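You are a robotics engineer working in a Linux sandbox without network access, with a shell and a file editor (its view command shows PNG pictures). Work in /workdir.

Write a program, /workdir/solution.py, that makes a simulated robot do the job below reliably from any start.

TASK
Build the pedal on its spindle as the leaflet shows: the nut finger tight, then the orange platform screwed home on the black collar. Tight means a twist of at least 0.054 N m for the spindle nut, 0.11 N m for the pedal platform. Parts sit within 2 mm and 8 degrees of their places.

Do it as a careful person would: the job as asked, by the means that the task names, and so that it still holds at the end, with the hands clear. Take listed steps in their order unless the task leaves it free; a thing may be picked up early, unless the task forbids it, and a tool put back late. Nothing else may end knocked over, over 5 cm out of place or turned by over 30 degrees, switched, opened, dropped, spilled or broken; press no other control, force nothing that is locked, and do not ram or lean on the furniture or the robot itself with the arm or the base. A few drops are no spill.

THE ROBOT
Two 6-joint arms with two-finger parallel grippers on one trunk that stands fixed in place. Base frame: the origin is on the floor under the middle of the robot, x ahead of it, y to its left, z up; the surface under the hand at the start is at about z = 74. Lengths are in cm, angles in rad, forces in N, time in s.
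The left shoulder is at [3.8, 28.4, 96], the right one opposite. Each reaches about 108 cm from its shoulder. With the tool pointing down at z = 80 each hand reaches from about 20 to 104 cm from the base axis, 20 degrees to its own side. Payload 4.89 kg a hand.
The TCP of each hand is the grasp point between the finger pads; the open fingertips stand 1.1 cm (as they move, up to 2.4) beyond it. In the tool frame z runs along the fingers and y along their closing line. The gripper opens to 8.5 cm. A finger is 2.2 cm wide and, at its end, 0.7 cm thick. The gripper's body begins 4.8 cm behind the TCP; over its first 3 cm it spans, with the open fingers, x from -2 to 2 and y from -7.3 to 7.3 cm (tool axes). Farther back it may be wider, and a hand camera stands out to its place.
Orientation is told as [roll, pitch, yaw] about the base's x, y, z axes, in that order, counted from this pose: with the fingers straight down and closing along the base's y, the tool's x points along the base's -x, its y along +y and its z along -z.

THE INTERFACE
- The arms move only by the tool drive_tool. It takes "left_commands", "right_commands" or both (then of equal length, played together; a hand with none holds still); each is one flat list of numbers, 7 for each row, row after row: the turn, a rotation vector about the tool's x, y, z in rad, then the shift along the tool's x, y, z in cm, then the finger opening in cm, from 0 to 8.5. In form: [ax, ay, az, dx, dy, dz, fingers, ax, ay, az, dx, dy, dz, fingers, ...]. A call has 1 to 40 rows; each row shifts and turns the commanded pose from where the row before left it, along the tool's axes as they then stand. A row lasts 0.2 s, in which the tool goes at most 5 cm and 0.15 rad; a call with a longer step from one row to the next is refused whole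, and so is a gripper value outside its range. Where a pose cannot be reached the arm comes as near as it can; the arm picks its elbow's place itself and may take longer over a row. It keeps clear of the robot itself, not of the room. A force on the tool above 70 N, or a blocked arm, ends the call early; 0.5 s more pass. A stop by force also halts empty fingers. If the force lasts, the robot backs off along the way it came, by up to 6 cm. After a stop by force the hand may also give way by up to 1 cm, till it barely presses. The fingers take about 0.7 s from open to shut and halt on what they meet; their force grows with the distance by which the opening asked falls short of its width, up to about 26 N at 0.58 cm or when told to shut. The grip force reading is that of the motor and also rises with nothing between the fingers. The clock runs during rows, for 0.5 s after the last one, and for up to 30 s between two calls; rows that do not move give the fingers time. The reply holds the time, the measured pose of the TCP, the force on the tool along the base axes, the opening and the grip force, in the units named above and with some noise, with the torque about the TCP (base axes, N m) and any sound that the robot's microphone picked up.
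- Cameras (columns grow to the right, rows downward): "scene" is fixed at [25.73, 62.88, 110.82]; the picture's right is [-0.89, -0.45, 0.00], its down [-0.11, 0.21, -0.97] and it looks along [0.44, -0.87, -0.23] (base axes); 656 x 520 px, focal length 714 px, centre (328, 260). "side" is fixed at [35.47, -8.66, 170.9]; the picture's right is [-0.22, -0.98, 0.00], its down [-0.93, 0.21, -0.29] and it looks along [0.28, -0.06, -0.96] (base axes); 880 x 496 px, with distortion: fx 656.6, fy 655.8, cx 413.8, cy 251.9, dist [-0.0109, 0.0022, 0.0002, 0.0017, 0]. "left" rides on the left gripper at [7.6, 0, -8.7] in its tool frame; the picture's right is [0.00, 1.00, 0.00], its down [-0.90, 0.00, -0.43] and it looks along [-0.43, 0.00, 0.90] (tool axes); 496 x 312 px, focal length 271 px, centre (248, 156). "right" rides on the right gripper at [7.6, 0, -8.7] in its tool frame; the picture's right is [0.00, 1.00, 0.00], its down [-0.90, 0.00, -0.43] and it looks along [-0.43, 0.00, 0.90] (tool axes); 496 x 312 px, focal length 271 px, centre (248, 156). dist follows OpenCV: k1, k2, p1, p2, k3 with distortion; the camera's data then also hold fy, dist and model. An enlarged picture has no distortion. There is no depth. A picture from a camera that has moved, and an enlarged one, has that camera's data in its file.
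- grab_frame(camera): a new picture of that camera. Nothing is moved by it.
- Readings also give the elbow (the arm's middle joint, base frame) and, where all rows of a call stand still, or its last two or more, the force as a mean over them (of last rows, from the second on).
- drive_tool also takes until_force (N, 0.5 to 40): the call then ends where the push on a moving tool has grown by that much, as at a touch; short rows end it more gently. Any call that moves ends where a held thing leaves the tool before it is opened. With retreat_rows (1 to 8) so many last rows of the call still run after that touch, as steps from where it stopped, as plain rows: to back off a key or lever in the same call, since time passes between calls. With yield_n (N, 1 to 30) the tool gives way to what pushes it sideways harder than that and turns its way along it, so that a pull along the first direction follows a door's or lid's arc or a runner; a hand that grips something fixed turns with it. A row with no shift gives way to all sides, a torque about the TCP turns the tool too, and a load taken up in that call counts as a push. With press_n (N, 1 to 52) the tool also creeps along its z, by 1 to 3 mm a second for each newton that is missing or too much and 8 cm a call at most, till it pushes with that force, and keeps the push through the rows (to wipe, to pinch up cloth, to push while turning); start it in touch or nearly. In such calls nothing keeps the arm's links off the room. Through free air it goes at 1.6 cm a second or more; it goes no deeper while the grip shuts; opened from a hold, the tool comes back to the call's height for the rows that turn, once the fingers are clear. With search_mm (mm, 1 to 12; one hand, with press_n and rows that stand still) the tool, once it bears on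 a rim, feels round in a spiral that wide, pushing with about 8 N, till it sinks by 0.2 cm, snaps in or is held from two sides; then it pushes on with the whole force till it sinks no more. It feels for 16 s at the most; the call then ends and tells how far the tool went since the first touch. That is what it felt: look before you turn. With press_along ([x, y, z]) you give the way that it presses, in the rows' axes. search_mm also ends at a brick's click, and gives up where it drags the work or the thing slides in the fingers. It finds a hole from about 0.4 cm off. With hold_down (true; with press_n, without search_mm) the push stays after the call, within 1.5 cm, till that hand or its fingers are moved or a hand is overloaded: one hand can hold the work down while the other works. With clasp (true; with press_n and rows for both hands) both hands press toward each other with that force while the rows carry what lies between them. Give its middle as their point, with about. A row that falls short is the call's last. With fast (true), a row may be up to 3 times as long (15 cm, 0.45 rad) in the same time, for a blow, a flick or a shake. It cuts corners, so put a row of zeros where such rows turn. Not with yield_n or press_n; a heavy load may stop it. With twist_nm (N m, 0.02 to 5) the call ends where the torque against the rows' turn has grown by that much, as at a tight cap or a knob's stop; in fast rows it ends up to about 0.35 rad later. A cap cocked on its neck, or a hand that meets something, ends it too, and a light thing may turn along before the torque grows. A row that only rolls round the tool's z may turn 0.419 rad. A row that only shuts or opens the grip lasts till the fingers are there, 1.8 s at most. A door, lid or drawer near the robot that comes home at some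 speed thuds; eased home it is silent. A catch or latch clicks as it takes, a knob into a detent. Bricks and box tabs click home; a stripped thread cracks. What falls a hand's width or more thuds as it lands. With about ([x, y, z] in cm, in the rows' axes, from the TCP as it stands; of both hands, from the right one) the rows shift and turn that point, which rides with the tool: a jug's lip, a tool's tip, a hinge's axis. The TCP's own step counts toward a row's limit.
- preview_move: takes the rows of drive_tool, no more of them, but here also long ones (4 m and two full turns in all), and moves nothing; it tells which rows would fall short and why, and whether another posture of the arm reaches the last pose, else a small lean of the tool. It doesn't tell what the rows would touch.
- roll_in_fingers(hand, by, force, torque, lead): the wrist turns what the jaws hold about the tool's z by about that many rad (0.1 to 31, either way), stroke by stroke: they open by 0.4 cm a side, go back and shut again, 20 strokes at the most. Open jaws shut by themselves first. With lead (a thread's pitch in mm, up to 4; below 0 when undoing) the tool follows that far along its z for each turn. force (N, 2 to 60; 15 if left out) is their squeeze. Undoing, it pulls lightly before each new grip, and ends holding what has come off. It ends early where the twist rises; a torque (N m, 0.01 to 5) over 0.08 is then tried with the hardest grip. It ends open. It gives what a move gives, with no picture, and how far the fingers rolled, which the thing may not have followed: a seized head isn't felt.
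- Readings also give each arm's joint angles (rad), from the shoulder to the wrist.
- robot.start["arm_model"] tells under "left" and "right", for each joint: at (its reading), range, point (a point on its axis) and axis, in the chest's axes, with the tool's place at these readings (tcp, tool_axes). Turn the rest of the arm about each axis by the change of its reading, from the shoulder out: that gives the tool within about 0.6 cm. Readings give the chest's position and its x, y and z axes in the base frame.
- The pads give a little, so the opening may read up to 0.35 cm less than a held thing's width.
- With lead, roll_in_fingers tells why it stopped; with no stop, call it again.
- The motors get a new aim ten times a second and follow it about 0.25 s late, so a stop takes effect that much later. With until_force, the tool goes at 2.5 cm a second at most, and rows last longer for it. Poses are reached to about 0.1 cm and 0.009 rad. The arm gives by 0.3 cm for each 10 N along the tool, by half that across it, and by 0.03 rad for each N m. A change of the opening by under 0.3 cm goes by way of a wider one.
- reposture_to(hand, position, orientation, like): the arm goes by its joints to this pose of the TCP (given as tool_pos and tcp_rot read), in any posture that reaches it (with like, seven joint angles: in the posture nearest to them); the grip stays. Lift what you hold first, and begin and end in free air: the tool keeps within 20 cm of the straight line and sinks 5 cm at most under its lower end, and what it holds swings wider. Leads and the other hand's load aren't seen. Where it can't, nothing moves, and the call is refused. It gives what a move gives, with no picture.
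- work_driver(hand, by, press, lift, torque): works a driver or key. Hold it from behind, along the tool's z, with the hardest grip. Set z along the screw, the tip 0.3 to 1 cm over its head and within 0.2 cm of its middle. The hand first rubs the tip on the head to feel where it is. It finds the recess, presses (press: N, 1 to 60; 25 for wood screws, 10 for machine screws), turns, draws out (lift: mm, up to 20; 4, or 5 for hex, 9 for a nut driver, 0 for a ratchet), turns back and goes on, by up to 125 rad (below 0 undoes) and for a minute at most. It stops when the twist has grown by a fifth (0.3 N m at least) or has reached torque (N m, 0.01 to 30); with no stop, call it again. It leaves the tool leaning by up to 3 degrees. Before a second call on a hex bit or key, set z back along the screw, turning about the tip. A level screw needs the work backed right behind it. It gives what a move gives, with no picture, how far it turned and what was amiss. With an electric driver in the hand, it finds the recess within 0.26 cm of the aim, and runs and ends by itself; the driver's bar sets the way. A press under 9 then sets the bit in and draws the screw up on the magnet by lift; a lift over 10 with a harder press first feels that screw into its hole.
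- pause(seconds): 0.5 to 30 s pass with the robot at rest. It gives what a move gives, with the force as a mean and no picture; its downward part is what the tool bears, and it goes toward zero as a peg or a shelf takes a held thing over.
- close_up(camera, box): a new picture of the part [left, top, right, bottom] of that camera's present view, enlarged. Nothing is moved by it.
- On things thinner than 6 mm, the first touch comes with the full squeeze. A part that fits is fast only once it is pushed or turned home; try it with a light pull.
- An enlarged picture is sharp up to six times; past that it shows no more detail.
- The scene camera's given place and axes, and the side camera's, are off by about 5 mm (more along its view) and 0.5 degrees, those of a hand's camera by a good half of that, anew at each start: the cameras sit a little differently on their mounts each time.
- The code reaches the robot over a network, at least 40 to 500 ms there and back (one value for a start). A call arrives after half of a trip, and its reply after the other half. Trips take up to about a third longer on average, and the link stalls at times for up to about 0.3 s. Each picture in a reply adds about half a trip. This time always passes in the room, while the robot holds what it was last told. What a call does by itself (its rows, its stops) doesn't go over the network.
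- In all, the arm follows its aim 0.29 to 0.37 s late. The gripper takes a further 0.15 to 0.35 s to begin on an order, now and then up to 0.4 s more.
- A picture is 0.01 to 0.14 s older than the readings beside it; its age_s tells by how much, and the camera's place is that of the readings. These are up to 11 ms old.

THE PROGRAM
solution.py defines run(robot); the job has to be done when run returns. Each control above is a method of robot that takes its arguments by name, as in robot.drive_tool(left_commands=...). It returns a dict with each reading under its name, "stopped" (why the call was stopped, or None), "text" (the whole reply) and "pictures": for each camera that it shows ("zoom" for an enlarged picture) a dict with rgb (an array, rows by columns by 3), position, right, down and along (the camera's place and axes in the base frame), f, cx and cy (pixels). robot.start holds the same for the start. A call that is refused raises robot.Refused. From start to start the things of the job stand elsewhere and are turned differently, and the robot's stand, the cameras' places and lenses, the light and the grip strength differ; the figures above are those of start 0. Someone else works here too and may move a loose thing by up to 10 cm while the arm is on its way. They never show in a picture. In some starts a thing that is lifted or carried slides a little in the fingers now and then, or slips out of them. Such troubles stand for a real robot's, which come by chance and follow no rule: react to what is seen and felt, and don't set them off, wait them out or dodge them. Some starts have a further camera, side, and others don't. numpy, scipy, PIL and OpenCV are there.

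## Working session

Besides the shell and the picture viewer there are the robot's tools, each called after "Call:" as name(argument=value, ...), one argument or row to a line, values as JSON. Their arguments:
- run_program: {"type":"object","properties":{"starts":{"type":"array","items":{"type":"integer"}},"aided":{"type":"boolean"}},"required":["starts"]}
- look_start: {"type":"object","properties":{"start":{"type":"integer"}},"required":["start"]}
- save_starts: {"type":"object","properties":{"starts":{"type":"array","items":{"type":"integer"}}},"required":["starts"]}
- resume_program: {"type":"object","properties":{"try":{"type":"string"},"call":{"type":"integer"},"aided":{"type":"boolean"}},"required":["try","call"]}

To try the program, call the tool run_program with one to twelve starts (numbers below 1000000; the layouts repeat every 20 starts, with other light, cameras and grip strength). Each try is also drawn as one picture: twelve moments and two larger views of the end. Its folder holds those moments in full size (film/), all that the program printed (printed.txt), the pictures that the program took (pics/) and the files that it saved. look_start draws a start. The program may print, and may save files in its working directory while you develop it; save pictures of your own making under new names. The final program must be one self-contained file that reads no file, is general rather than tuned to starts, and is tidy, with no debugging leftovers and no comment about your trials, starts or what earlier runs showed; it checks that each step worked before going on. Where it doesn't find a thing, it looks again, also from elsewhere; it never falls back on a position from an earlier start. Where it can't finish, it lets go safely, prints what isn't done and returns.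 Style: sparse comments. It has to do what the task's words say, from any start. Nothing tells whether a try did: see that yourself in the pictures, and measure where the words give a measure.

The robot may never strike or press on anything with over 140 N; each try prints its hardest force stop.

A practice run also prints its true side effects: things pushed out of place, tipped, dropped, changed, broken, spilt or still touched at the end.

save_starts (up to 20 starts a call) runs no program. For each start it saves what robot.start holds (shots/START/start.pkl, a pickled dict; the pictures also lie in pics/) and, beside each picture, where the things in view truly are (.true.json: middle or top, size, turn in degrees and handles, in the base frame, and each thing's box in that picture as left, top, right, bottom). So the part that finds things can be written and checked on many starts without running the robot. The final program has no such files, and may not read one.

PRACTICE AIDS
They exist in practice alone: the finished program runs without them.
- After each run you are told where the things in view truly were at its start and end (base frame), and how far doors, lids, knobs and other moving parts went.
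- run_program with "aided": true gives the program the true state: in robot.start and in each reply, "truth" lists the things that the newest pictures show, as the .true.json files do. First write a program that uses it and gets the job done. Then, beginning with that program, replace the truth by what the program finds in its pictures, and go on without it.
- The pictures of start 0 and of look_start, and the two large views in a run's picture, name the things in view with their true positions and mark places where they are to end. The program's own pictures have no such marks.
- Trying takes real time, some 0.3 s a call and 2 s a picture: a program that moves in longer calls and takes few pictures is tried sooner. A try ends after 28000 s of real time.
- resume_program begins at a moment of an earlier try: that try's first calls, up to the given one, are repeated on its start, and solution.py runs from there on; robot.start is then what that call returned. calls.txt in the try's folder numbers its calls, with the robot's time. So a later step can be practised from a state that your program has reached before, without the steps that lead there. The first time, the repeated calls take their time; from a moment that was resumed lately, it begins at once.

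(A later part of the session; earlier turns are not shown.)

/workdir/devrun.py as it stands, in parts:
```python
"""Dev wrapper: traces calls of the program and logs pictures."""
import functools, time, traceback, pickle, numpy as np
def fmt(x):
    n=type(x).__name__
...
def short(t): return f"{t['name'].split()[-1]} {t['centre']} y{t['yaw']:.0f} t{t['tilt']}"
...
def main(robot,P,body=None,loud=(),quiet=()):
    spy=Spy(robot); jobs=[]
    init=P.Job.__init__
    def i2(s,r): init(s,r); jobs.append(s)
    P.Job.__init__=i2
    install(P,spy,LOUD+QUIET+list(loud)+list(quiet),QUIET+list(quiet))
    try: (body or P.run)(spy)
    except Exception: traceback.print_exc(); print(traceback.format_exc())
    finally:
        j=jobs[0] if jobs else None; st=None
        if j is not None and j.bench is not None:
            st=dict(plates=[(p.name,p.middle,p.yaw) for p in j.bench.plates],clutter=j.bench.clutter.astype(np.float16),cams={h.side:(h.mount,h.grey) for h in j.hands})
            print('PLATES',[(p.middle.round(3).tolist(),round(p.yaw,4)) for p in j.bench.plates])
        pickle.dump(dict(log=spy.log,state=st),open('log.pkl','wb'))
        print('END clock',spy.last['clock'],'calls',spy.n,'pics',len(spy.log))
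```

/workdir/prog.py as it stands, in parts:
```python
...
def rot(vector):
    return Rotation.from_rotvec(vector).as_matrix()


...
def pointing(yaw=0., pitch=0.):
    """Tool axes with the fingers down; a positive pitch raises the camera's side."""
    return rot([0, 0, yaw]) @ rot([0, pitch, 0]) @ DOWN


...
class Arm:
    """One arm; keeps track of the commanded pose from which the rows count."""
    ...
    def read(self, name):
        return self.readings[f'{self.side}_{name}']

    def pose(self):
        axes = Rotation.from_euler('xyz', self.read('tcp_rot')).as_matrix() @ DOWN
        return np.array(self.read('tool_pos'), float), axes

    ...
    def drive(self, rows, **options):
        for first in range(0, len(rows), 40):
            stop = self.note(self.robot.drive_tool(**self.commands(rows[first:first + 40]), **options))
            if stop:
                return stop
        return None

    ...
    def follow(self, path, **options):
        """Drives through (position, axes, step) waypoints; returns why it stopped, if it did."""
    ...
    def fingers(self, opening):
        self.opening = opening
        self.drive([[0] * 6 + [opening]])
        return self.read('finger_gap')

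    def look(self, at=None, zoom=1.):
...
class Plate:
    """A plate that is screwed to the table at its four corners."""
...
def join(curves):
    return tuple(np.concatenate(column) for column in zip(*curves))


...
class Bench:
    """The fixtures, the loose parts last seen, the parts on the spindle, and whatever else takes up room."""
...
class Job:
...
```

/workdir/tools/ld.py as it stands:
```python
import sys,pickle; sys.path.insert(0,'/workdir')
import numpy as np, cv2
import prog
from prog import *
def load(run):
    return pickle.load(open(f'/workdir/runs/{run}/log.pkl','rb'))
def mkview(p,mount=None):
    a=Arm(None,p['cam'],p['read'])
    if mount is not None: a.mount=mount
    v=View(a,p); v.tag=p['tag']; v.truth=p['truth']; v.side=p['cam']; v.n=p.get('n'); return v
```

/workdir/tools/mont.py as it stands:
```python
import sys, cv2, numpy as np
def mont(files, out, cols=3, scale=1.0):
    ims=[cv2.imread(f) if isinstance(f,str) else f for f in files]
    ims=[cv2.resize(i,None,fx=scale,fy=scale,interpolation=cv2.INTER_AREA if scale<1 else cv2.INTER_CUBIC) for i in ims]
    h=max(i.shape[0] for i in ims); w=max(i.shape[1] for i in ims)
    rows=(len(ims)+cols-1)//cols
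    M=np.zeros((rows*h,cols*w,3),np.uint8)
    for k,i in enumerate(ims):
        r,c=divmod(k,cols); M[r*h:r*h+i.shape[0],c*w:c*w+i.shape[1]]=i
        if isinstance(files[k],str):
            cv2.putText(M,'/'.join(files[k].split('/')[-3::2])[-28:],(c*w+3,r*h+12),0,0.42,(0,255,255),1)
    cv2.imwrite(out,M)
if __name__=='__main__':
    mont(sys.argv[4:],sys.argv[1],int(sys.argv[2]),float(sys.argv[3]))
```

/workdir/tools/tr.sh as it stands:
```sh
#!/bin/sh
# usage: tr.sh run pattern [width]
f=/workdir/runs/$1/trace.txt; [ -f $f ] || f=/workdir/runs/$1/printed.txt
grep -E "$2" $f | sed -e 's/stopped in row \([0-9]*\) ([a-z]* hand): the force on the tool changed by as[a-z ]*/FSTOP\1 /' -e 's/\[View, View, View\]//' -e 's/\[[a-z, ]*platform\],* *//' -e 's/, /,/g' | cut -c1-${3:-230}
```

View /workdir/start0/pics/000_scene.png

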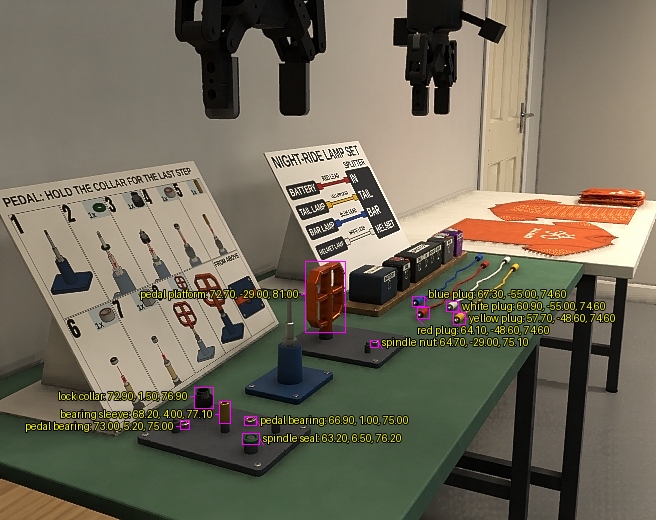

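```bash
cd /workdir; python - <<'E'
s=open('devrun.py').read()
s=s.replace('import functools, time, traceback, pickle, numpy as np\n','''import functools, time, traceback, pickle, builtins, numpy as np
OUT=[]
def print(*a): OUT.append(' '.join(str(x) for x in a))
''')
s=s.replace("except Exception: traceback.print_exc(); print(traceback.format_exc())","except Exception: print(traceback.format_exc()); builtins.print(traceback.format_exc()[-300:])")
s=s.replace("print('END clock',spy.last['clock'],'calls',spy.n,'pics',len(spy.log))","print('END clock',spy.last['clock'],'calls',spy.n,'pics',len(spy.log)); builtins.print(OUT[-1]); open('trace.txt','w').write('\\n'.join(OUT)+'\\n')")
open('devrun.py','w').write(s)
E
cat solution.py; tools/tr.sh 016_start1 'pick\(|measure_load|feel|inspect|locate|slide_on|RAISED' 250 | head -60
```

```text
import sys; sys.path.insert(0,'/workdir')
import prog, devrun
def run(robot): devrun.main(robot, prog)
n41 t67   l.locate(seal,Plate) -> <seal [58.21,16.49,76.19] tilt0 yaw0 m0.61 e6.8> | at [55.73,19.6,91.93] d[-0.01,-0.02,0.04] F[0.5,0.1,-0.3] Tz-0.01 gap8.53/0.1 pic17 TRUE seal [58.2,16.5,76.2] y-90 t0 cpu6
n41 t67   l.pick(<seal [58.21,16.49,76.19] tilt0 yaw0 m0.61 e6.8>,G([58.21,16.49,78.24] yp(-0.00,0.00) op2.78))
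n45 t76    l.feel([58.21,16.49,78.24],4,0.300) -> None | at [58.18,16.47,78.17] d[-0.03,-0.02,-0.07] F[-0.1,-0.4,-0.4] Tz-0.03 gap2.82/0.0
n48 t79    l.measure_load() -> <seal [58.1,16.46,76.34] tilt1 yaw0 m0.55 e6.2> | at [58.17,16.46,78.18] d[-0.04,-0.03,-0.06] F[-0.5,0.7,0.2] Tz0.0 gap1.78/37.0 load[0.07,-0.0,1.84] p-0.009 pic19 TRUE seal [58.2,16.5,76.2] y-90 t0
n51 t84  l.measure_load() -> <seal [64.23,-2.05,87.87] tilt0 yaw0 m0.55 e6.1> | at [64.26,-2.05,89.73] d[0.03,-0.04,0.04] F[-0.6,-0.2,0.1] Tz-0.01 gap1.78/37.1 load[0.05,-0.0,1.86] p-0.011 pic20 TRUE seal [64.3,-2.0,87.8] y-90 t1
n51 t84  l.slide_on(5.550 [[slack,0.500]])
n53 t92   l.feel([64.2,-2.0,82.1],5.000) -> FSTOP26 | at [64.32,-1.94,84.78] d[0.12,0.05,-0.0] F[0.0,-0.6,0.7] Tz0.0 gap1.78/36.6
n55 t93   l.measure_load() -> <seal [64.29,-1.93,83.31] tilt0 yaw0 m0.40 e3.5> | at [64.31,-1.93,85.19] d[0.08,0.04,0.01] F[0.9,0.3,0.1] Tz-0.02 gap1.78/37.6 load[0.04,-0.0,1.88] p-0.012 pic21 TRUE seal [64.3,-1.9,83.2] y-90 t1
n57 t96   l.feel([64.19,-2.0,82.12],5.000) -> FSTOP6 | at [64.22,-2.0,84.67] d[0.03,0.0,-0.0] F[-0.2,-0.4,0.3] Tz0.02 gap1.78/36.8
n59 t97   l.measure_load() -> <seal [64.2,-2.01,83.22] tilt1 yaw0 m0.40 e3.4> | at [64.23,-2.01,85.1] d[0.02,-0.01,0.02] F[0.8,-0.6,-0.3] Tz0.02 gap1.78/37.1 load[0.05,-0.0,1.87] p-0.025 pic22 TRUE seal [64.3,-2.0,83.1] y-90 t1
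n61 t100   l.feel([64.29,-2.0,82.11],5.000) -> FSTOP4 | at [64.34,-2.0,84.82] d[0.04,-0.0,-0.0] F[0.5,-0.1,1.0] Tz-0.01 gap1.78/36.9
n63 t101   l.measure_load() -> <seal [64.33,-2.0,83.38] tilt1 yaw1 m0.40 e3.6> | at [64.33,-2.0,85.24] d[0.02,-0.0,0.01] F[0.2,0.8,0.7] Tz0.03 gap1.78/36.5 load[0.05,-0.0,1.86] p-0.018 pic23 TRUE seal [64.4,-2.0,83.3] y-89 t2
n65 t106   l.feel([64.07,-2.0,82.09],5.000) -> FSTOP15 | at [64.13,-1.98,82.8] d[0.06,0.02,-0.0] F[-0.4,0.1,1.1] Tz0.0 gap1.78/36.3
n65 t106  slide_on -> True | at [64.13,-1.98,82.8] d[0.06,0.02,-0.0] F[-0.4,0.1,1.1] Tz0.0 gap1.78/36.3 pic23
n70 t113  l.inspect(seal,5.550) -> <seal [64.19,-2.0,80.61] tilt0 yaw-0 m0.46 e4.1> | at [54.04,-7.56,91.98] d[0.04,0.0,-0.0] F[-0.9,-0.5,0.6] Tz0.01 gap8.49/0.0 pic25 TRUE seal [64.2,-2.0,80.6] y-90 t0
n82 t132   l.locate(collar,Plate) -> <collar [67.96,11.5,76.89] tilt0 yaw0 m0.52 e6.8> | at [65.53,8.39,92.46] d[0.04,0.02,-0.08] F[0.4,-0.1,0.0] Tz0.01 gap8.49/0.0 pic31 TRUE collar [68.0,11.5,76.9] y-91 t0 cpu6
n82 t132   l.pick(<collar [67.96,11.5,76.89] tilt0 yaw0 m0.52 e6.8>,G([67.96,11.5,78.53] yp(-0.00,0.00) op3.16))
n86 t141    l.feel([67.96,11.5,78.53],4,0.300) -> None | at [67.99,11.49,78.57] d[0.03,-0.01,0.04] F[-0.1,0.4,0.5] Tz0.05 gap3.14/0.2
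n89 t144    l.measure_load() -> <collar [68.01,11.48,76.85] tilt0 yaw0 m0.49 e5.8> | at [67.99,11.48,78.57] d[0.03,-0.02,0.04] F[-0.5,0.1,0.1] Tz-0.01 gap2.18/35.6 load[-0.02,-0.0,1.72] p-0.006 pic33 TRUE collar [68.0,11.5,76.9] y-91 t0
n92 t149  l.measure_load() -> <collar [64.18,-1.97,88.53] tilt0 yaw0 m0.55 e6.9> | at [64.15,-1.97,90.25] d[0.01,0.02,-0.01] F[0.8,-0.8,-0.5] Tz-0.01 gap2.18/35.9 load[-0.01,-0.0,1.72] p-0.010 pic34 TRUE collar [64.2,-2.0,88.6] y-91 t1
n92 t149  l.slide_on(5.950 [[slack,0.300]])
n94 t156   l.feel([64.14,-2.0,83.05],5.000) -> FSTOP26 | at [64.24,-2.02,85.08] d[0.09,-0.02,-0.0] F[1.2,-0.4,-0.1] Tz-0.03 gap2.18/36.0
n96 t157   l.measure_load() -> <collar [64.27,-2.02,83.73] tilt0 yaw0 m0.41 e4.1> | at [64.23,-2.02,85.46] d[0.06,-0.01,-0.01] F[0.4,0.1,-1.4] Tz0.0 gap2.18/35.4 load[-0.02,-0.0,1.73] p-0.002 pic35 TRUE collar [64.2,-2.0,83.8] y-91 t1
n98 t162   l.feel([64.14,-2.0,83.07],5.000) -> FSTOP14 | at [64.23,-2.02,83.35] d[0.09,-0.02,-0.0] F[0.3,-0.1,0.2] Tz0.0 gap2.18/35.6
n98 t162  slide_on -> True | at [64.23,-2.02,83.35] d[0.09,-0.02,-0.0] F[0.3,-0.1,0.2] Tz0.0 gap2.18/35.6 pic35
n103 t169  l.inspect(collar,5.950) -> <collar [64.22,-2.04,81.7] tilt2 yaw0 m0.50 e5.5> | at [53.94,-7.59,92.96] d[-0.03,-0.02,0.02] F[-0.5,0.2,0.1] Tz0.0 gap8.5/0.0 pic37 TRUE collar [64.2,-2.0,81.7] y-91 t0
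n115 t188   l.locate(bearing,Plate) -> <bearing [59.55,12.12,75.04] tilt0 yaw0 m0.74 e7.6> | at [57.02,9.02,90.94] d[-0.03,0.02,-0.03] F[-0.4,0.5,-0.6] Tz0.0 gap8.5/0.1 pic43 TRUE bearing [59.5,12.1,75.0] y-84 t0 cpu3
n115 t188   l.pick(<bearing [59.55,12.12,75.04] tilt0 yaw0 m0.74 e7.6>,G([59.55,12.12,77.27] yp(0.36,-0.00) op2.29))
n119 t196    l.feel([59.55,12.12,77.27],4,0.300) -> None | at [59.54,12.17,77.29] d[-0.01,0.05,0.02] F[0.2,-0.2,0.3] Tz-0.02 gap2.28/0.1
n122 t198    l.measure_load() -> <bearing [59.55,12.18,75.03] tilt1 yaw-0 m0.57 e5.1> | at [59.53,12.17,77.3] d[-0.02,0.05,0.03] F[0.2,-0.4,0.5] Tz0.04 gap1.27/34.6 load[-0.02,0.0,2.27] p0.021 pic45 TRUE bearing [59.5,12.2,75.1] y-84 t1
n125 t203  l.measure_load() -> <bearing [64.12,-2.07,87.82] tilt1 yaw-21 m0.58 e5.3> | at [64.1,-2.07,90.14] d[-0.07,-0.05,-0.02] F[0.6,0.5,0.1] Tz0.0 gap1.27/35.0 load[-0.06,0.0,2.32] p0.036 pic46 TRUE bearing [64.1,-2.1,87.9] y-104 t1
n125 t203  l.slide_on(7.800 [[slack,0.300]])
n127 t207   l.feel([64.19,-2.0,84.86],5.000) -> FSTOP6 | at [64.24,-1.98,89.12] d[0.05,0.02,-0.0] F[-0.3,0.5,0.0] Tz0.0 gap1.27/34.1
n129 t208   l.measure_load() -> <bearing [64.22,-1.92,87.16] tilt2 yaw-21 m0.57 e5.2> | at [64.23,-1.92,89.49] d[0.02,0.06,-0.02] F[-0.3,1.0,0.2] Tz0.0 gap1.27/34.9 load[-0.08,0.0,2.33] p0.068 pic47 TRUE bearing [64.1,-1.9,87.2] y-104 t2
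n131 t215   l.feel([64.25,-2.0,84.87],5.000) -> FSTOP25 | at [64.33,-1.99,85.2] d[0.08,0.01,0.0] F[0.4,-0.2,0.9] Tz0.0 gap1.27/35.0
n131 t215  slide_on -> True | at [64.33,-1.99,85.2] d[0.08,0.01,0.0] F[0.4,-0.2,0.9] Tz0.0 gap1.27/35.0 pic47
n136 t222  l.inspect(bearing,7.800) -> <bearing [64.14,-1.99,82.92] tilt1 yaw-0 m0.52 e4.0> | at [54.05,3.56,94.17] d[0.04,-0.0,0.03] F[-1.3,-0.2,0.6] Tz-0.01 gap8.51/0.1 pic49 TRUE bearing [64.2,-2.0,82.9] y-104 t0
n148 t239   l.locate(sleeve,Plate) -> <sleeve [63.19,14.02,77.09] tilt0 yaw-0 m0.68 e4.1> | at [60.66,17.1,92.75] d[-0.02,-0.02,-0.02] F[0.2,-0.9,0.2] Tz-0.02 gap8.51/0.0 pic55 TRUE sleeve [63.2,14.0,77.1] y-90 t0
n148 t239   l.pick(<sleeve [63.19,14.02,77.09] tilt0 yaw-0 m0.68 e4.1>,G([63.19,14.02,79.1] yp(-0.00,0.00) op2.01))
n152 t247    l.feel([63.19,14.02,79.1],4,0.300) -> None | at [63.23,14.02,79.11] d[0.04,-0.0,0.01] F[-0.3,0.2,-0.4] Tz-0.04 gap2.0/0.1
n155 t250    l.measure_load() -> <sleeve [63.19,13.97,77.14] tilt1 yaw-0 m0.50 e2.8> | at [63.16,13.97,79.09] d[-0.03,-0.05,-0.01] F[-0.2,0.3,-0.6] Tz-0.02 gap1.03/37.8 load[-0.04,-0.0,1.95] p0.012 pic57 TRUE sleeve [63.2,14.0,77.1] y-90 t0
n158 t256  l.measure_load() -> <sleeve [64.28,-2.03,88.63] tilt0 yaw0 m0.53 e3.0> | at [64.17,-2.02,90.72] d[0.01,-0.02,0.02] F[-0.1,-0.3,-0.4] Tz-0.01 gap1.03/37.8 load[-0.14,-0.0,2.09] p0.014 pic58 TRUE sleeve [64.2,-2.0,88.7] y-90 t1
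n158 t256  l.slide_on(8.300 [[slack,0.300]])
n160 t259   l.feel([64.06,-2.0,85.98],5.000) -> FSTOP6 | at [64.12,-2.0,89.59] d[0.05,0.01,-0.0] F[2.3,-0.1,-1.8] Tz-0.04 gap1.03/37.7
n162 t260   l.measure_load() -> <sleeve [64.14,-2.05,87.91] tilt0 yaw0 m0.53 e3.1> | at [64.02,-2.06,90.01] d[-0.03,-0.03,0.01] F[-0.7,0.0,0.3] Tz-0.01 gap1.03/37.8 load[-0.15,-0.0,2.09] p0.015 pic59 TRUE sleeve [64.1,-2.0,88.0] y-90 t1
n164 t264   l.feel([64.05,-2.0,85.98],5.000) -> FSTOP5 | at [64.12,-1.99,89.61] d[0.08,-0.01,0.0] F[1.2,-0.3,-0.7] Tz-0.02 gap1.03/37.9
n166 t265   l.measure_load() -> <sleeve [64.13,-2.0,87.96] tilt0 yaw0 m0.53 e3.1> | at [64.01,-1.99,90.06] d[-0.02,-0.0,0.04] F[0.8,-0.4,0.1] Tz0.0 gap1.03/37.7 load[-0.15,-0.0,2.1] p0.015 pic60 TRUE sleeve [64.0,-2.0,88.1] y-90 t1
n168 t271   l.feel([64.17,-2.0,85.98],5.000) -> FSTOP22 | at [64.17,-1.98,86.25] d[-0.0,0.02,0.0] F[-0.2,0.4,0.0] Tz-0.01 gap1.03/38.1
n168 t271  slide_on -> True | at [64.17,-1.98,86.25] d[-0.0,0.02,0.0] F[-0.2,0.4,0.0] Tz-0.01 gap1.03/38.1 pic60
n173 t279  l.inspect(sleeve,8.300) -> <sleeve [64.16,-2.01,84.27] tilt1 yaw0 m0.60 e3.7> | at [53.98,3.64,95.49] d[-0.01,0.05,0.01] F[0.1,0.4,-1.0] Tz-0.01 gap8.55/0.1 pic62 TRUE sleeve [64.2,-2.0,84.3] y-90 t0
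n185 t295   l.locate(bearing,Plate) -> <bearing [66.89,15.84,75.04] tilt0 yaw-150 m0.76 e7.8> | at [64.42,18.92,91.04] d[0.01,-0.03,0.04] F[-0.3,-0.8,-0.5] Tz0.01 gap8.55/0.1 pic68 TRUE bearing [66.9,15.8,75.0] y-85 t0
n185 t295   l.pick(<bearing [66.89,15.84,75.04] tilt0 yaw-150 m0.76 e7.8>,G([66.89,15.84,77.27] yp(0.54,-0.00) op2.29))
n189 t305    l.feel([66.89,15.84,77.27],4,0.300) -> None | at [66.86,15.83,77.24] d[-0.03,-0.01,-0.03] F[0.2,0.1,0.2] Tz-0.04 gap2.25/0.0
n192 t308    l.measure_load() -> <bearing [66.87,15.83,75.1] tilt1 yaw-150 m0.67 e6.6> | at [66.86,15.83,77.24] d[-0.03,-0.01,-0.03] F[0.2,0.1,-1.1] Tz0.01 gap1.28/34.7 load[-0.01,0.0,2.14] p0.013 pic70 TRUE bearing [66.9,15.8,75.1] y-85 t0
n199 t321  l.inspect(bearing,10.500) -> None | at [53.98,3.55,96.83] d[-0.01,-0.01,0.0] F[0.7,-0.1,-0.2] Tz-0.02 gap8.51/0.1 pic72
n211 t338   l.locate(bearing,Plate) -> <bearing [64.9,2.58,75.04] tilt0 yaw-0 m0.77 e7.9> | at [62.42,5.7,90.96] d[-0.01,0.01,-0.02] F[0.7,-0.2,0.0] Tz0.04 gap8.51/0.1 pic78 TRUE bearing [64.9,2.6,75.0] y-115 t0
n211  l.fetch(bearing,Plate) RAISED Mishap the bearing lies where the fingers cannot take it
n216 t346  l.inspect(bearing,10.500) -> None | at [53.92,-7.61,96.83] d[-0.05,-0.03,0.0] F[0.2,0.3,-1.5] Tz0.01 gap8.51/0.1 pic80
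n228 t363   l.locate(bearing,Plate) -> <bearing [64.89,2.58,75.04] tilt0 yaw0 m0.77 e8.0> | at [62.43,-0.52,91.03] d[-0.0,0.03,0.03] F[-0.7,0.3,0.5] Tz0.01 gap8.51/0.1 pic86 TRUE bearing [64.9,2.6,75.0] y-115 t0
n228  l.fetch(bearing,Plate) RAISED Mishap the bearing lies where the fingers cannot take it
```

```bash
cd /workdir; cat > tools/t_slide.py <<'E'
import sys; sys.path.insert(0,'/workdir/tools')
from ld import *
import glob
for r in sys.argv[1:]:
    D=load(r)['log']; print(r)
    prev=None
    for i,p in enumerate(D):
        if 'measure_load' not in p['tag'] or not p['truth']: prev=None; continue
        a=Arm(None,p['cam'],p['read']); tcp,ax=a.pose()
        c=tcp+ax[:,2]*2
        t=min(p['truth'],key=lambda t:np.linalg.norm(t['centre']-c))
        if 'slide_on' in p['tag']: continue
        print('  ',i,p['tag'][:12].ljust(12),t['name'].split()[-1].ljust(8),((t['centre']-tcp)@ax).round(2),'tilt',t['tilt'],'gap',p['read'][p['cam']+'_finger_gap'],p['read'][p['cam']+'_grip_force'])
E
python tools/t_slide.py 016_start{0,1,2,3,4,5,11,14,15,16,18,19} 2>&1 | cut -c1-90 | head -120; grep -c "" runs/016_start*/printed.txt | tr '\n' ' '; grep -h "left the tool\|slipped\|been moved\|SOUND" runs/016_start*/printed.txt | cut -c1-200 | sed 's/n[0-9]* //' | head -30
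```

```text
016_start0
   21 pick/measure seal     [ 0.02 -0.03  2.19] tilt 0 gap 1.8 25.6
   22 stack/measur seal     [-0.02  0.01  2.18] tilt 2 gap 1.8 26.5
   35 pick/measure collar   [ 0.03 -0.05  1.58] tilt 0 gap 2.18 24.3
   36 stack/measur collar   [-0.04 -0.03  1.56] tilt 1 gap 2.18 24.7
   46 pick/measure bearing  [ 0.04 -0.01  2.29] tilt 0 gap 1.27 24.0
   47 stack/measur bearing  [-0.01  0.01  2.35] tilt 1 gap 1.27 24.6
   67 pick/measure bearing  [-0.04 -0.04  2.17] tilt 0 gap 1.29 23.4
   68 stack/measur bearing  [-0.1   0.02  2.25] tilt 2 gap 1.29 23.0
016_start1
   19 pick/measure seal     [-0.03  0.04  1.98] tilt 0 gap 1.78 37.0
   20 stack/measur seal     [-0.02  0.05  1.93] tilt 1 gap 1.78 37.1
   33 pick/measure collar   [-0.01  0.02  1.67] tilt 0 gap 2.18 35.6
   34 stack/measur collar   [-0.04 -0.03  1.65] tilt 1 gap 2.18 35.9
   45 pick/measure bearing  [0.01 0.04 2.2 ] tilt 1 gap 1.27 34.6
   46 stack/measur bearing  [-0.04 -0.03  2.24] tilt 1 gap 1.27 35.0
   57 pick/measure sleeve   [-0.04  0.03  1.99] tilt 0 gap 1.03 37.8
   58 stack/measur sleeve   [-0.06  0.03  2.02] tilt 1 gap 1.03 37.8
   70 pick/measure bearing  [-0.02 -0.04  2.14] tilt 0 gap 1.28 34.7
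016_start2
   19 pick/measure seal     [0.08 0.05 1.86] tilt 14 gap 1.82 29.7
   20 stack/measur seal     [ 0.09 -0.03  1.84] tilt 14 gap 1.82 29.9
016_start3
   19 pick/measure seal     [-0.03 -0.03  1.96] tilt 5 gap 1.8 28.7
   20 stack/measur seal     [-0.04 -0.04  1.93] tilt 5 gap 1.8 29.5
016_start4
   20 pick/measure seal     [-0.04 -0.04  1.85] tilt 11 gap 1.84 18.6
   21 stack/measur seal     [-0.05 -0.01  1.94] tilt 11 gap 1.84 18.7
016_start5
   19 pick/measure seal     [-0.08 -0.03  1.91] tilt 6 gap 1.8 26.0
   20 stack/measur seal     [-0.03  0.06  1.93] tilt 6 gap 1.8 25.8
   30 pick/measure collar   [ 0.05 -0.01  1.72] tilt 0 gap 2.19 24.6
   31 stack/measur collar   [ 0.08 -0.02  1.73] tilt 0 gap 2.19 25.8
   43 pick/measure bearing  [0.01 0.06 2.14] tilt 0 gap 1.28 23.3
   44 stack/measur bearing  [-0.03 -0.01  2.25] tilt 1 gap 1.28 24.0
   56 pick/measure sleeve   [-0.04  0.    2.04] tilt 0 gap 1.04 27.0
   57 stack/measur sleeve   [-0.   -0.03  2.05] tilt 0 gap 1.04 26.5
   69 pick/measure bearing  [-0.03 -0.05  2.26] tilt 1 gap 1.28 23.6
   70 stack/measur bearing  [-0.08  0.05  2.34] tilt 2 gap 1.28 23.8
016_start11
   21 pick/measure seal     [-0.   -0.03  1.71] tilt 6 gap 1.77 37.2
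016_start14
   20 pick/measure seal     [-0.08  0.03  1.96] tilt 3 gap 1.8 36.2
   21 stack/measur seal     [-0.13 -0.08  1.96] tilt 4 gap 1.8 35.3
016_start15
   19 pick/measure seal     [0.02 0.04 1.94] tilt 0 gap 1.79 25.6
   20 stack/measur seal     [ 0.05 -0.03  1.9 ] tilt 3 gap 1.79 25.9
   33 pick/measure collar   [0.02 0.03 2.2 ] tilt 180 gap 2.19 25.2
   44 pick/measure collar   [-0.06 -0.03  1.78] tilt 90 gap 2.18 25.9
016_start16
   19 pick/measure seal     [ 0.01 -0.01  2.01] tilt 0 gap 1.79 20.9
   20 stack/measur seal     [-0.01  0.01  2.03] tilt 1 gap 1.79 21.2
016_start18
   19 pick/measure seal     [0.08 0.03 1.86] tilt 12 gap 1.84 40.7
   20 stack/measur seal     [ 0.1  -0.04  1.87] tilt 12 gap 1.84 40.7
016_start19
   19 pick/measure seal     [0.11 0.01 1.97] tilt 5 gap 1.83 31.3
   20 stack/measur seal     [0.12 0.05 2.06] tilt 6 gap 1.83 31.3
runs/016_start0/printed.txt:172 runs/016_start1/printed.txt:159 runs/016_start11/printed.txt:76 runs/016_start14/printed.txt:59 runs/016_start15/printed.txt:66 runs/016_start16/printed.txt:29 runs/016_start18/printed.txt:46 runs/016_start19/printed.txt:59 runs/016_start2/printed.txt:47 runs/016_start3/printed.txt:46 runs/016_start4/printed.txt:59 runs/016_start5/printed.txt:183       STOP drive_tool stopped irow 14 (left hand): the held thing left the tool; the commanded pose is now the measured one
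```

```bash
cd /workdir; for s in 2 4 18 3; do echo == $s; tools/tr.sh 016_start$s 'pick\(|measure_load|feel|locate|fingers' 220 | head -8; done; python - <<'E'
import sys; sys.path.insert(0,'/workdir/tools')
import pickle,cv2
from mont import mont
ims=[]
for r,ii in (('2',(18,19,20)),('4',(19,20,21)),('18',(18,19,20))):
    D=pickle.load(open(f'runs/016_start{r}/log.pkl','rb'))['log']
    for i in ii:
        im=D[i]['rgb'][:,:,::-1].copy(); cv2.putText(im,f"s{r} {i} {D[i]['tag']}",(3,16),0,.55,(0,255,255),1); ims.append(im)
mont(ims,'view/a.png',3,1)
E
```

```text
== 2
n41 t67   l.locate(seal,Plate) -> <seal [58.19,6.54,76.19] tilt0 yaw-0 m0.60 e6.5> | at [55.8,9.74,91.81] d[0.06,0.05,-0.05] F[0.1,-0.3,0.3] Tz0.0 gap8.54/0.0 pic17 TRUE seal [58.2,6.5,76.2] y-90 t0 cpu7
n41 t67   l.pick(<seal [58.19,6.54,76.19] tilt0 yaw-0 m0.60 e6.5>,G([58.19,6.54,78.25] yp(-0.00,0.00) op2.78))
n45 t75    l.feel([58.19,6.54,78.25],4,0.300) -> None | at [58.27,6.58,78.25] d[0.08,0.04,0.0] F[-0.3,-1.3,-0.4] Tz0.0 gap2.77/0.0
n46 t76    l.fingers(1.530) -> 1.820 | at [58.27,6.55,78.26] d[0.08,0.01,0.01] F[-0.4,-1.2,0.4] Tz-0.01 gap1.82/5.9
n47 t78    l.fingers(0) -> 1.820 | at [58.27,6.55,78.26] d[0.08,0.01,0.01] F[-0.1,0.0,0.5] Tz0.03 gap1.82/29.7
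n48 t78    l.measure_load() -> <seal [58.14,6.55,76.37] tilt3 yaw-0 m0.35 e2.6> | at [58.27,6.55,78.26] d[0.08,0.01,0.01] F[-0.1,0.0,0.5] Tz0.03 gap1.82/29.7 load[0.14,-0.0,1.89] p-0.053 pic19 TRUE seal [58.2,6.6,76.4] y
n51 t84  l.measure_load() -> <seal [64.39,-11.97,87.93] tilt16 yaw0 m0.37 e2.8> | at [64.39,-11.97,89.74] d[0.14,-0.0,-0.0] F[-0.1,-0.5,0.0] Tz0.03 gap1.82/29.9 load[0.09,-0.0,1.8] p0.219 pic20 TRUE seal [64.4,-12.0,87.9
n53 t92   l.feel([64.64,-11.97,81.98],5.000) -> FSTOP25 | at [64.69,-11.97,84.71] d[0.05,-0.0,0.0] F[0.5,-1.2,0.7] Tz-0.02 gap1.82/30.0
== 4
n45 t81   l.locate(seal,Plate) -> <seal [58.2,16.5,76.25] tilt0 yaw0 m0.61 e6.7> | at [55.72,19.61,91.91] d[-0.0,-0.03,-0.02] F[-0.6,-0.3,-0.1] Tz0.03 gap8.52/0.1 pic18 TRUE seal [58.2,16.5,76.2] y-90 t0 cpu6
n45 t81   l.pick(<seal [58.2,16.5,76.25] tilt0 yaw0 m0.61 e6.7>,G([58.2,16.5,78.3] yp(-0.00,0.00) op2.78))
n49 t90    l.feel([58.2,16.5,78.3],4,0.300) -> None | at [58.16,16.56,78.24] d[-0.04,0.06,-0.06] F[-0.2,-0.2,0.3] Tz-0.02 gap2.77/0.1
n50 t92    l.fingers(1.530) -> 1.840 | at [58.16,16.55,78.25] d[-0.04,0.05,-0.05] F[-0.9,-0.9,-0.8] Tz-0.02 gap1.84/3.6
n51 t94    l.fingers(0) -> 1.840 | at [58.17,16.54,78.25] d[-0.03,0.04,-0.05] F[0.9,-0.9,0.3] Tz0.03 gap1.84/18.6
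n52 t94    l.measure_load() -> <seal [58.22,16.54,76.48] tilt0 yaw0 m0.39 e3.4> | at [58.17,16.54,78.25] d[-0.03,0.04,-0.05] F[0.9,-0.9,0.3] Tz0.03 gap1.84/18.6 load[-0.05,0.0,1.77] p-0.003 pic20 TRUE seal [58.2,16.5,76.
n55 t100  l.measure_load() -> <seal [64.25,-1.79,87.72] tilt0 yaw0 m0.41 e3.7> | at [64.13,-1.79,89.54] d[0.01,0.15,-0.09] F[0.3,-0.5,-0.9] Tz0.01 gap1.84/18.7 load[-0.1,0.0,1.82] p-0.004 pic21 TRUE seal [64.2,-1.8,87.6]
n57 t108   l.feel([64.07,-2.01,82.12],5.000) -> FSTOP26 | at [64.11,-2.04,84.42] d[0.04,-0.05,0.0] F[-0.1,0.6,0.0] Tz-0.02 gap1.84/19.0
== 18
n45 t75   l.locate(seal,Plate) -> <seal [58.22,16.5,76.24] tilt0 yaw-0 m0.59 e6.5> | at [55.68,19.67,92.11] d[-0.05,0.02,0.12] F[0.3,0.0,0.1] Tz-0.02 gap8.53/0.1 pic17 TRUE seal [58.2,16.5,76.2] y-90 t0 cpu6
n45 t75   l.pick(<seal [58.22,16.5,76.24] tilt0 yaw-0 m0.59 e6.5>,G([58.22,16.5,78.3] yp(-0.00,0.00) op2.78))
n49 t84    l.feel([58.22,16.5,78.3],4,0.300) -> None | at [58.2,16.39,78.24] d[-0.02,-0.11,-0.06] F[0.0,0.1,-0.6] Tz-0.01 gap2.78/0.0
n50 t86    l.fingers(1.530) -> 1.840 | at [58.28,16.47,78.26] d[0.06,-0.03,-0.04] F[0.6,-0.3,-0.4] Tz-0.03 gap1.84/9.9
n51 t88    l.fingers(0) -> 1.840 | at [58.28,16.47,78.26] d[0.06,-0.03,-0.04] F[0.7,0.6,0.5] Tz-0.04 gap1.84/40.7
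n52 t88    l.measure_load() -> <seal [58.23,16.47,76.46] tilt0 yaw-0 m0.37 e3.0> | at [58.28,16.47,78.26] d[0.06,-0.03,-0.04] F[0.7,0.6,0.5] Tz-0.04 gap1.84/40.7 load[0.05,0.0,1.8] p-0.005 pic19 TRUE seal [58.2,16.5,76.4
n55 t94  l.measure_load() -> <seal [64.37,-2.06,87.74] tilt1 yaw-0 m0.38 e3.2> | at [64.39,-2.06,89.57] d[0.14,-0.04,-0.08] F[-0.4,0.4,0.3] Tz0.0 gap1.84/40.7 load[0.02,0.0,1.83] p0.019 pic20 TRUE seal [64.3,-2.1,87.7] y
n57 t101   l.feel([64.21,-2.0,82.12],5.000) -> FSTOP24 | at [64.06,-1.93,84.82] d[-0.15,0.07,0.0] F[-0.4,-0.6,0.9] Tz0.0 gap1.84/40.4
== 3
n41 t72   l.locate(seal,Plate) -> <seal [58.19,16.51,76.25] tilt0 yaw-0 m0.61 e6.8> | at [55.7,13.36,91.93] d[-0.01,0.0,-0.0] F[-0.4,0.0,-0.1] Tz0.03 gap8.5/0.0 pic17 TRUE seal [58.2,16.5,76.2] y-90 t0 cpu8
n41 t72   l.pick(<seal [58.19,16.51,76.25] tilt0 yaw-0 m0.61 e6.8>,G([58.19,16.51,78.3] yp(-0.00,0.00) op2.78))
n45 t80    l.feel([58.19,16.51,78.3],4,0.300) -> None | at [58.19,16.53,78.25] d[-0.0,0.02,-0.05] F[-0.2,-0.8,0.2] Tz0.02 gap2.71/0.1
n46 t82    l.fingers(1.530) -> 1.800 | at [58.18,16.53,78.26] d[-0.01,0.02,-0.04] F[-0.8,-0.3,-0.4] Tz0.01 gap1.8/6.3
n47 t83    l.fingers(0) -> 1.800 | at [58.18,16.53,78.26] d[-0.01,0.02,-0.04] F[-0.4,-0.3,-0.3] Tz0.01 gap1.8/28.7
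n48 t83    l.measure_load() -> <seal [58.2,16.53,76.31] tilt1 yaw-0 m0.52 e5.6> | at [58.18,16.53,78.26] d[-0.01,0.02,-0.04] F[-0.4,-0.3,-0.3] Tz0.01 gap1.8/28.7 load[-0.02,0.0,1.95] p-0.013 pic19 TRUE seal [58.2,16.5,76
n51 t89  l.measure_load() -> <seal [64.12,-2.06,87.86] tilt1 yaw0 m0.52 e5.6> | at [64.14,-2.07,89.73] d[0.02,-0.04,-0.08] F[-0.6,-0.1,-0.2] Tz0.02 gap1.8/29.5 load[0.04,0.0,1.87] p-0.024 pic20 TRUE seal [64.2,-2.1,87.8]
n53 t96   l.feel([64.14,-2.01,82.16],5.000) -> FSTOP25 | at [64.23,-2.01,84.8] d[0.09,0.01,0.0] F[0.1,-0.5,-0.1] Tz0.01 gap1.8/28.7
```

View /workdir/view/a.png

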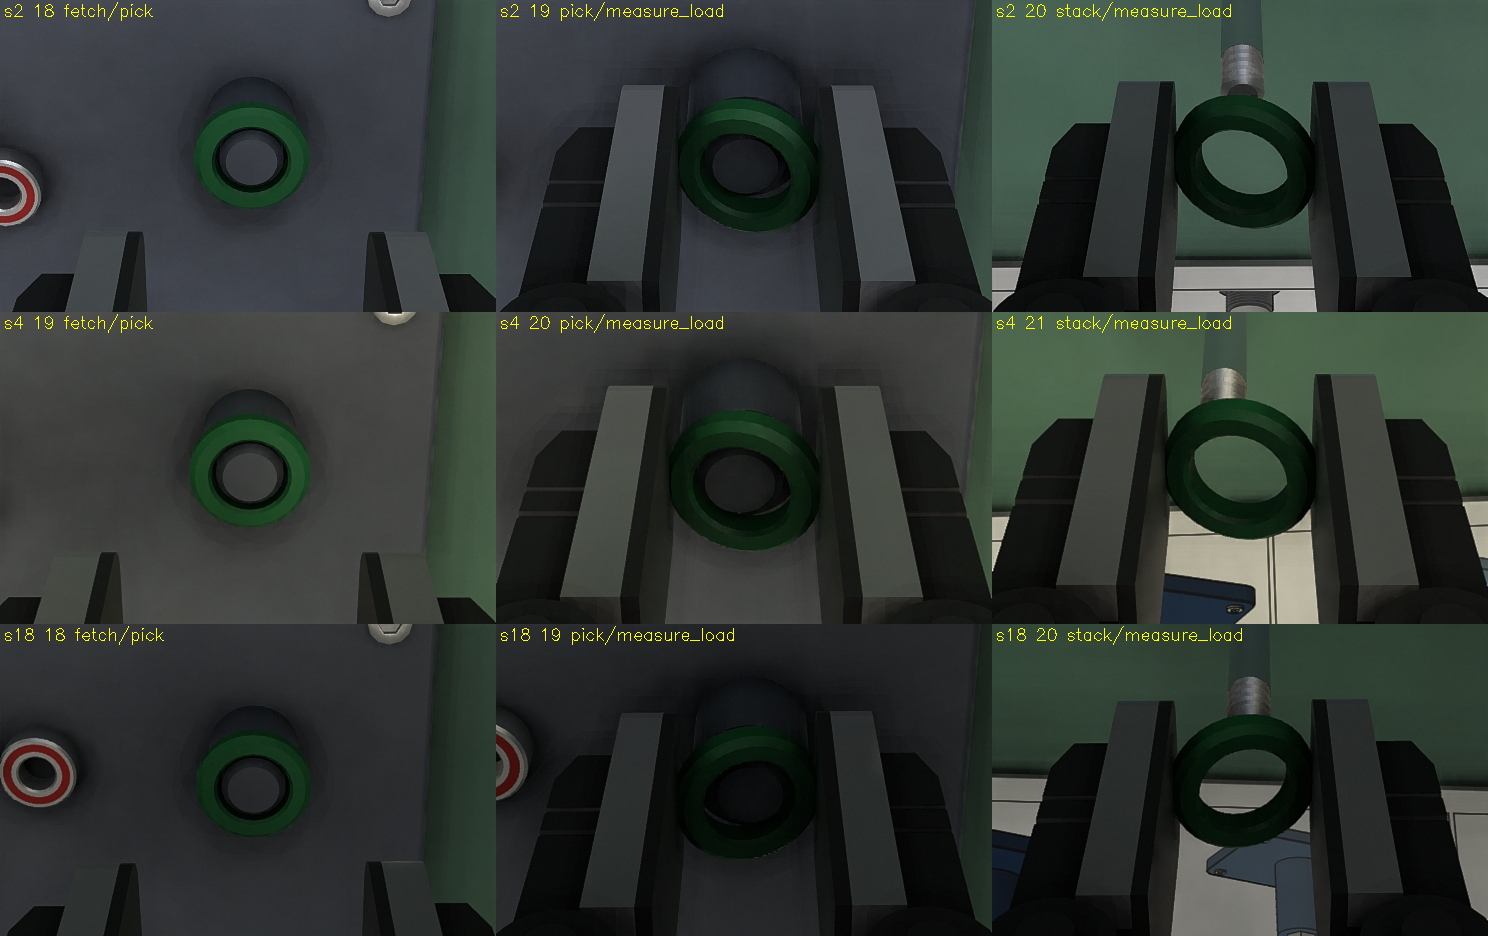

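```bash
cd /workdir; sed -n 40,54p runs/016_start18/calls.txt | cut -c1-150; tail -3 runs/016_start18/printed.txt; cat >> devrun.py <<'E'
def restore(P,robot,run):
    """A Job with the calibration of an earlier try."""
    st=pickle.load(open(f'/workdir/runs/{run}/log.pkl','rb'))['state']
    job=P.Job(robot); plates=[P.Plate(*p) for p in st['plates']]
    old=P.Bench.map_clutter; P.Bench.map_clutter=lambda s,v: st['clutter'].astype(float)
    job.bench=job.left.bench=job.right.bench=P.Bench(plates,[]); P.Bench.map_clutter=old
    for h in job.hands: h.mount,h.grey=st['cams'][h.side]
    return job
def true_of(spy,name,near):
    tt=[t for t in spy.truth or [] if name in t['name']]
    return short(min(tt,key=lambda t:np.linalg.norm(np.array(t['centre'])-near))) if tt else None
E
cat > solution.py <<'E'
import sys; sys.path.insert(0,'/workdir')
import prog, devrun
from prog import *
from devrun import print
def body(spy):
    job=devrun.restore(prog,spy,'016_start18'); h=job.left
    h.opening=2.78
    goal=np.array([58.22,16.5,79.5]); h.follow([(goal,pointing(),1.)])
    for ax in range(3):
        out=[]
        for i in range(16):
            g=goal+np.eye(3)[ax]*.02*i
            h.follow([(g,pointing(),1.)]); out.append((h.pose()[0]-g).round(2).tolist())
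        print(ax,out)
    for i in range(5):
        h.follow([(goal,pointing(),1.)]) if i==0 else h.drive([[0]*6+[2.78]])
        print('still',(h.pose()[0]-goal).round(2),h.read('joint angles'))
    rng=np.random.default_rng(0); out=[]
    for i in range(24):
        h.follow([(goal,rot(rng.normal(size=3)*.004)@pointing(),1.)]); out.append((h.pose()[0]-goal).round(2).tolist())
    print(out); print(np.mean(out,0),np.std(out,0))
def run(robot): devrun.main(robot, prog, body)
E
```

```text
40 68.1 s drive_tool
41 68.3 s close_up
42 71.4 s drive_tool
43 71.6 s close_up
44 74.7 s drive_tool
45 74.9 s close_up
46 80.2 s drive_tool
47 80.3 s close_up
48 81.9 s drive_tool
49 84.5 s drive_tool
50 85.9 s drive_tool
51 87.8 s drive_tool
52 88.0 s close_up
53 90.1 s drive_tool
54 93.5 s drive_tool
Not done: seal, collar, bearing, sleeve, bearing, nut, platform (the seal is stuck).
PLATES [([64.153, -2.0, 74.942], np.float64(-0.0003)), ([63.166, 13.998, 74.942], np.float64(-0.0015)), ([64.146, -19.004, 74.942], np.float64(0.0001))]
END clock 153.3 calls 100 pics 33
```

Call:
resume_program(
  try="016_start18",
  call=47,
  aided=true,
)

```text
start 18: the program ran to its end; ended at 175 s after 78 calls; force stops 0; side effects: none; picture: runs/017_start18/film.png
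truly, at the start (base frame, cm): spindle seal middle [58.2, 16.5, 76.2], turned -90.0 degrees; lock collar middle [68.0, 11.5, 76.9], turned -90.0 degrees; pedal bearing middle [58.4, 12.9, 75.0], turned -87.0 degrees; pedal bearing middle [67.1, 16.0, 75.5], turned -65.0 degrees; bearing sleeve middle [63.2, 14.0, 77.1], turned -90.0 degrees; spindle nut middle [64.1, -14.9, 75.1], turned -86.0 degrees; pedal platform middle [67.7, -19.0, 81.0], turned -90.0 degrees; leaflet middle [83.6, -1.2, 87.3], turned -92.0 degrees; red plug middle [59.1, -38.6, 74.6], turned 0.0 degrees; yellow plug middle [52.7, -38.6, 74.6], turned 0.0 degrees; white plug middle [55.9, -45.0, 74.6], turned 0.0 degrees; blue plug middle [62.3, -45.0, 74.6], turned 0.0 degrees
truly, at the end (base frame, cm): spindle seal middle [58.2, 16.5, 76.2], turned -90.0 degrees; lock collar middle [68.0, 11.5, 76.9], turned -90.0 degrees; pedal bearing middle [58.4, 12.9, 75.0], turned -87.0 degrees; pedal bearing middle [67.1, 16.0, 75.5], turned -65.0 degrees; bearing sleeve middle [63.2, 14.0, 77.1], turned -90.0 degrees; spindle nut middle [64.1, -14.9, 75.1], turned -86.0 degrees; pedal platform middle [67.7, -19.0, 81.0], turned -90.0 degrees; yellow plug middle [52.7, -38.6, 74.6], turned 0.0 degrees; leaflet middle [83.6, -1.2, 87.3], turned -92.0 degrees; red plug middle [59.1, -38.6, 74.6], turned 0.0 degrees; white plug middle [55.9, -45.0, 74.6], turned 0.0 degrees; blue plug middle [62.3, -45.0, 74.6], turned 0.0 degrees
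END clock 174.8 calls 78 pics 0
```

```bash
cd /workdir; cat runs/017_start18/trace.txt | cut -c1-900
```

```text
0 [[0.04, -0.08, 0.04], [0.02, -0.08, 0.04], [0.09, 0.0, 0.03], [0.06, 0.0, 0.02], [-0.02, -0.07, -0.08], [-0.13, -0.01, -0.06], [-0.01, 0.01, -0.08], [-0.02, -0.01, 0.04], [-0.08, -0.08, 0.02], [-0.06, 0.01, 0.04], [-0.08, 0.0, 0.04], [-0.1, 0.0, 0.04], [-0.04, -0.06, 0.01], [-0.06, -0.06, 0.01], [-0.08, -0.06, 0.01], [-0.06, -0.03, -0.04]]
1 [[-0.01, -0.08, -0.06], [-0.07, -0.03, -0.06], [-0.07, -0.06, -0.06], [-0.02, -0.01, -0.04], [-0.02, -0.03, -0.04], [-0.02, -0.05, -0.04], [-0.07, 0.0, -0.08], [-0.02, -0.07, -0.04], [-0.11, -0.02, 0.04], [0.02, -0.06, -0.06], [0.04, -0.09, -0.15], [0.04, -0.11, -0.15], [-0.05, -0.05, -0.05], [0.01, 0.03, -0.06], [0.0, 0.0, -0.06], [0.0, -0.02, -0.06]]
2 [[-0.07, 0.04, -0.06], [-0.06, 0.05, -0.07], [-0.06, 0.07, 0.02], [-0.06, 0.07, -0.01], [-0.06, 0.07, -0.03], [-0.06, 0.07, -0.05], [-0.06, 0.07, -0.07], [0.0, -0.02, -0.02], [0.0, -0.01, -0.04], [0.0, -0.01, -0.06], [0.0, -0.01, -0.08], [0.0, -0.01, -0.1], [0.0, -0.01, -0.12], [-0.06, -0.09, -0.04], [-0.06, -0.09, -0.07], [-0.06, -0.09, -0.08]]
still [-0.05 -0.09  0.01] [0.223, 0.508, 0.0, 1.911, 2.417, 1.573, 0.223]
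still [-0.05 -0.09  0.02] [0.223, 0.508, 0.0, 1.911, 2.417, 1.573, 0.223]
still [-0.05 -0.09  0.02] [0.223, 0.508, 0.0, 1.911, 2.419, 1.573, 0.223]
still [-0.05 -0.09  0.01] [0.223, 0.508, 0.0, 1.911, 2.419, 1.573, 0.223]
still [-0.05 -0.09  0.02] [0.223, 0.508, 0.0, 1.911, 2.419, 1.573, 0.223]
[[-0.05, 0.08, 0.01], [-0.13, -0.02, 0.02], [-0.06, -0.08, 0.0], [0.02, -0.02, 0.0], [0.01, -0.03, 0.0], [0.01, -0.03, 0.0], [0.03, -0.03, 0.0], [0.02, -0.03, 0.0], [0.02, -0.03, 0.0], [0.02, -0.02, 0.01], [0.02, -0.02, 0.0], [0.0, -0.06, 0.0], [0.01, -0.05, 0.01], [-0.1, -0.12, 0.0], [-0.02, -0.02, 0.01], [0.0, -0.01, -0.1], [0.0, -0.03, -0.1], [0.01, -0.03, 0.0], [0.0, -0.04, -0.01], [-0.01, -0.05, -0.01], [0.0, -0.04, 0.0], [-0.09, -0.11, -0.1], [-0.08, -0.12, -0.09], [-0.09, -0.08, -0.01]]
[-0.01916667 -0.04125    -0.015     ] [0.04590903 0.04054961 0.03752777]
PLATES [([64.153, -2.0, 74.942], np.float64(-0.0003)), ([63.166, 13.998, 74.942], np.float64(-0.0015)), ([64.146, -19.004, 74.942], np.float64(0.0001))]
END clock 174.8 calls 78 pics 0
```

```bash
cd /workdir; cat > solution.py <<'E'
import sys; sys.path.insert(0,'/workdir')
import prog, devrun
from prog import *
from devrun import print
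rng=np.random.default_rng(0)
def settle(h,goal,axes,tol=.03,n=12):
    aim=goal.copy()
    for i in range(n):
        h.follow([(aim,rot(rng.normal(size=3)*.003*(i>0))@axes,1.)])
        err=goal-h.pose()[0]
        if np.linalg.norm(err[:2])<tol: break
        aim=aim+.35*err
    return i+1
def body(spy):
    job=devrun.restore(prog,spy,'016_start18'); h=job.left
    h.opening=2.78
    seal=np.array([58.2,16.5,76.2])
    def tr():
        h.look(seal,4); return devrun.true_of(spy,'seal',seal)
    for mode,dy,z in [('fast',0,78.25),('fast',.04,78.25),('fast',-.04,78.25),('fast',.09,78.25),('fast',-.09,78.25),('slow',.09,78.25),('slow',-.09,78.25),('fast',.09,77.9),('fast',-.09,77.9),('fast',.09,78.45),('fast',-.09,78.45)]:
        n=settle(h,np.array([58.2,16.5+dy,z]),pointing())
        out=f'{mode} dy{dy} n{n} at {h.pose()[0].round(2)}'
        for rep in range(2):
            if mode=='slow':
                for o in (2.45,2.12,1.8): h.fingers(o)
            g=h.fingers(1.5); out+=f' | gap {g} {h.pose()[0].round(2)} {tr()}'
            h.fingers(2.2)
        h.fingers(2.78)
        print(out,'| open',tr())
def run(robot): devrun.main(robot, prog, body)
E
```

```text
(no output)
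```

Call:
resume_program(
  try="016_start18",
  call=47,
  aided=true,
)

```text
start 18: the program ran to its end; ended at 301 s after 193 calls; force stops 0; side effects: none; picture: runs/018_start18/film.png
truly, at the start (base frame, cm): spindle seal middle [58.2, 16.5, 76.2], turned -90.0 degrees; lock collar middle [68.0, 11.5, 76.9], turned -90.0 degrees; pedal bearing middle [58.4, 12.9, 75.0], turned -87.0 degrees; pedal bearing middle [67.1, 16.0, 75.5], turned -65.0 degrees; bearing sleeve middle [63.2, 14.0, 77.1], turned -90.0 degrees; spindle nut middle [64.1, -14.9, 75.1], turned -86.0 degrees; pedal platform middle [67.7, -19.0, 81.0], turned -90.0 degrees; leaflet middle [83.6, -1.2, 87.3], turned -92.0 degrees; red plug middle [59.1, -38.6, 74.6], turned 0.0 degrees; yellow plug middle [52.7, -38.6, 74.6], turned 0.0 degrees; white plug middle [55.9, -45.0, 74.6], turned 0.0 degrees; blue plug middle [62.3, -45.0, 74.6], turned 0.0 degrees
truly, at the end (base frame, cm): spindle seal middle [58.2, 16.4, 76.2], turned -95.0 degrees; lock collar middle [68.0, 11.5, 76.9], turned -90.0 degrees; pedal bearing middle [58.4, 12.9, 75.0], turned -87.0 degrees; pedal bearing middle [67.1, 16.0, 75.5], turned -65.0 degrees; bearing sleeve middle [63.2, 14.0, 77.1], turned -90.0 degrees; spindle nut middle [64.1, -14.9, 75.1], turned -86.0 degrees; pedal platform middle [67.7, -19.0, 81.0], turned -90.0 degrees; yellow plug middle [52.7, -38.6, 74.6], turned 0.0 degrees; leaflet middle [83.6, -1.2, 87.3], turned -92.0 degrees; red plug middle [59.1, -38.6, 74.6], turned 0.0 degrees; white plug middle [55.9, -45.0, 74.6], turned 0.0 degrees; blue plug middle [62.3, -45.0, 74.6], turned 0.0 degrees
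END clock 300.8 calls 193 pics 33
```

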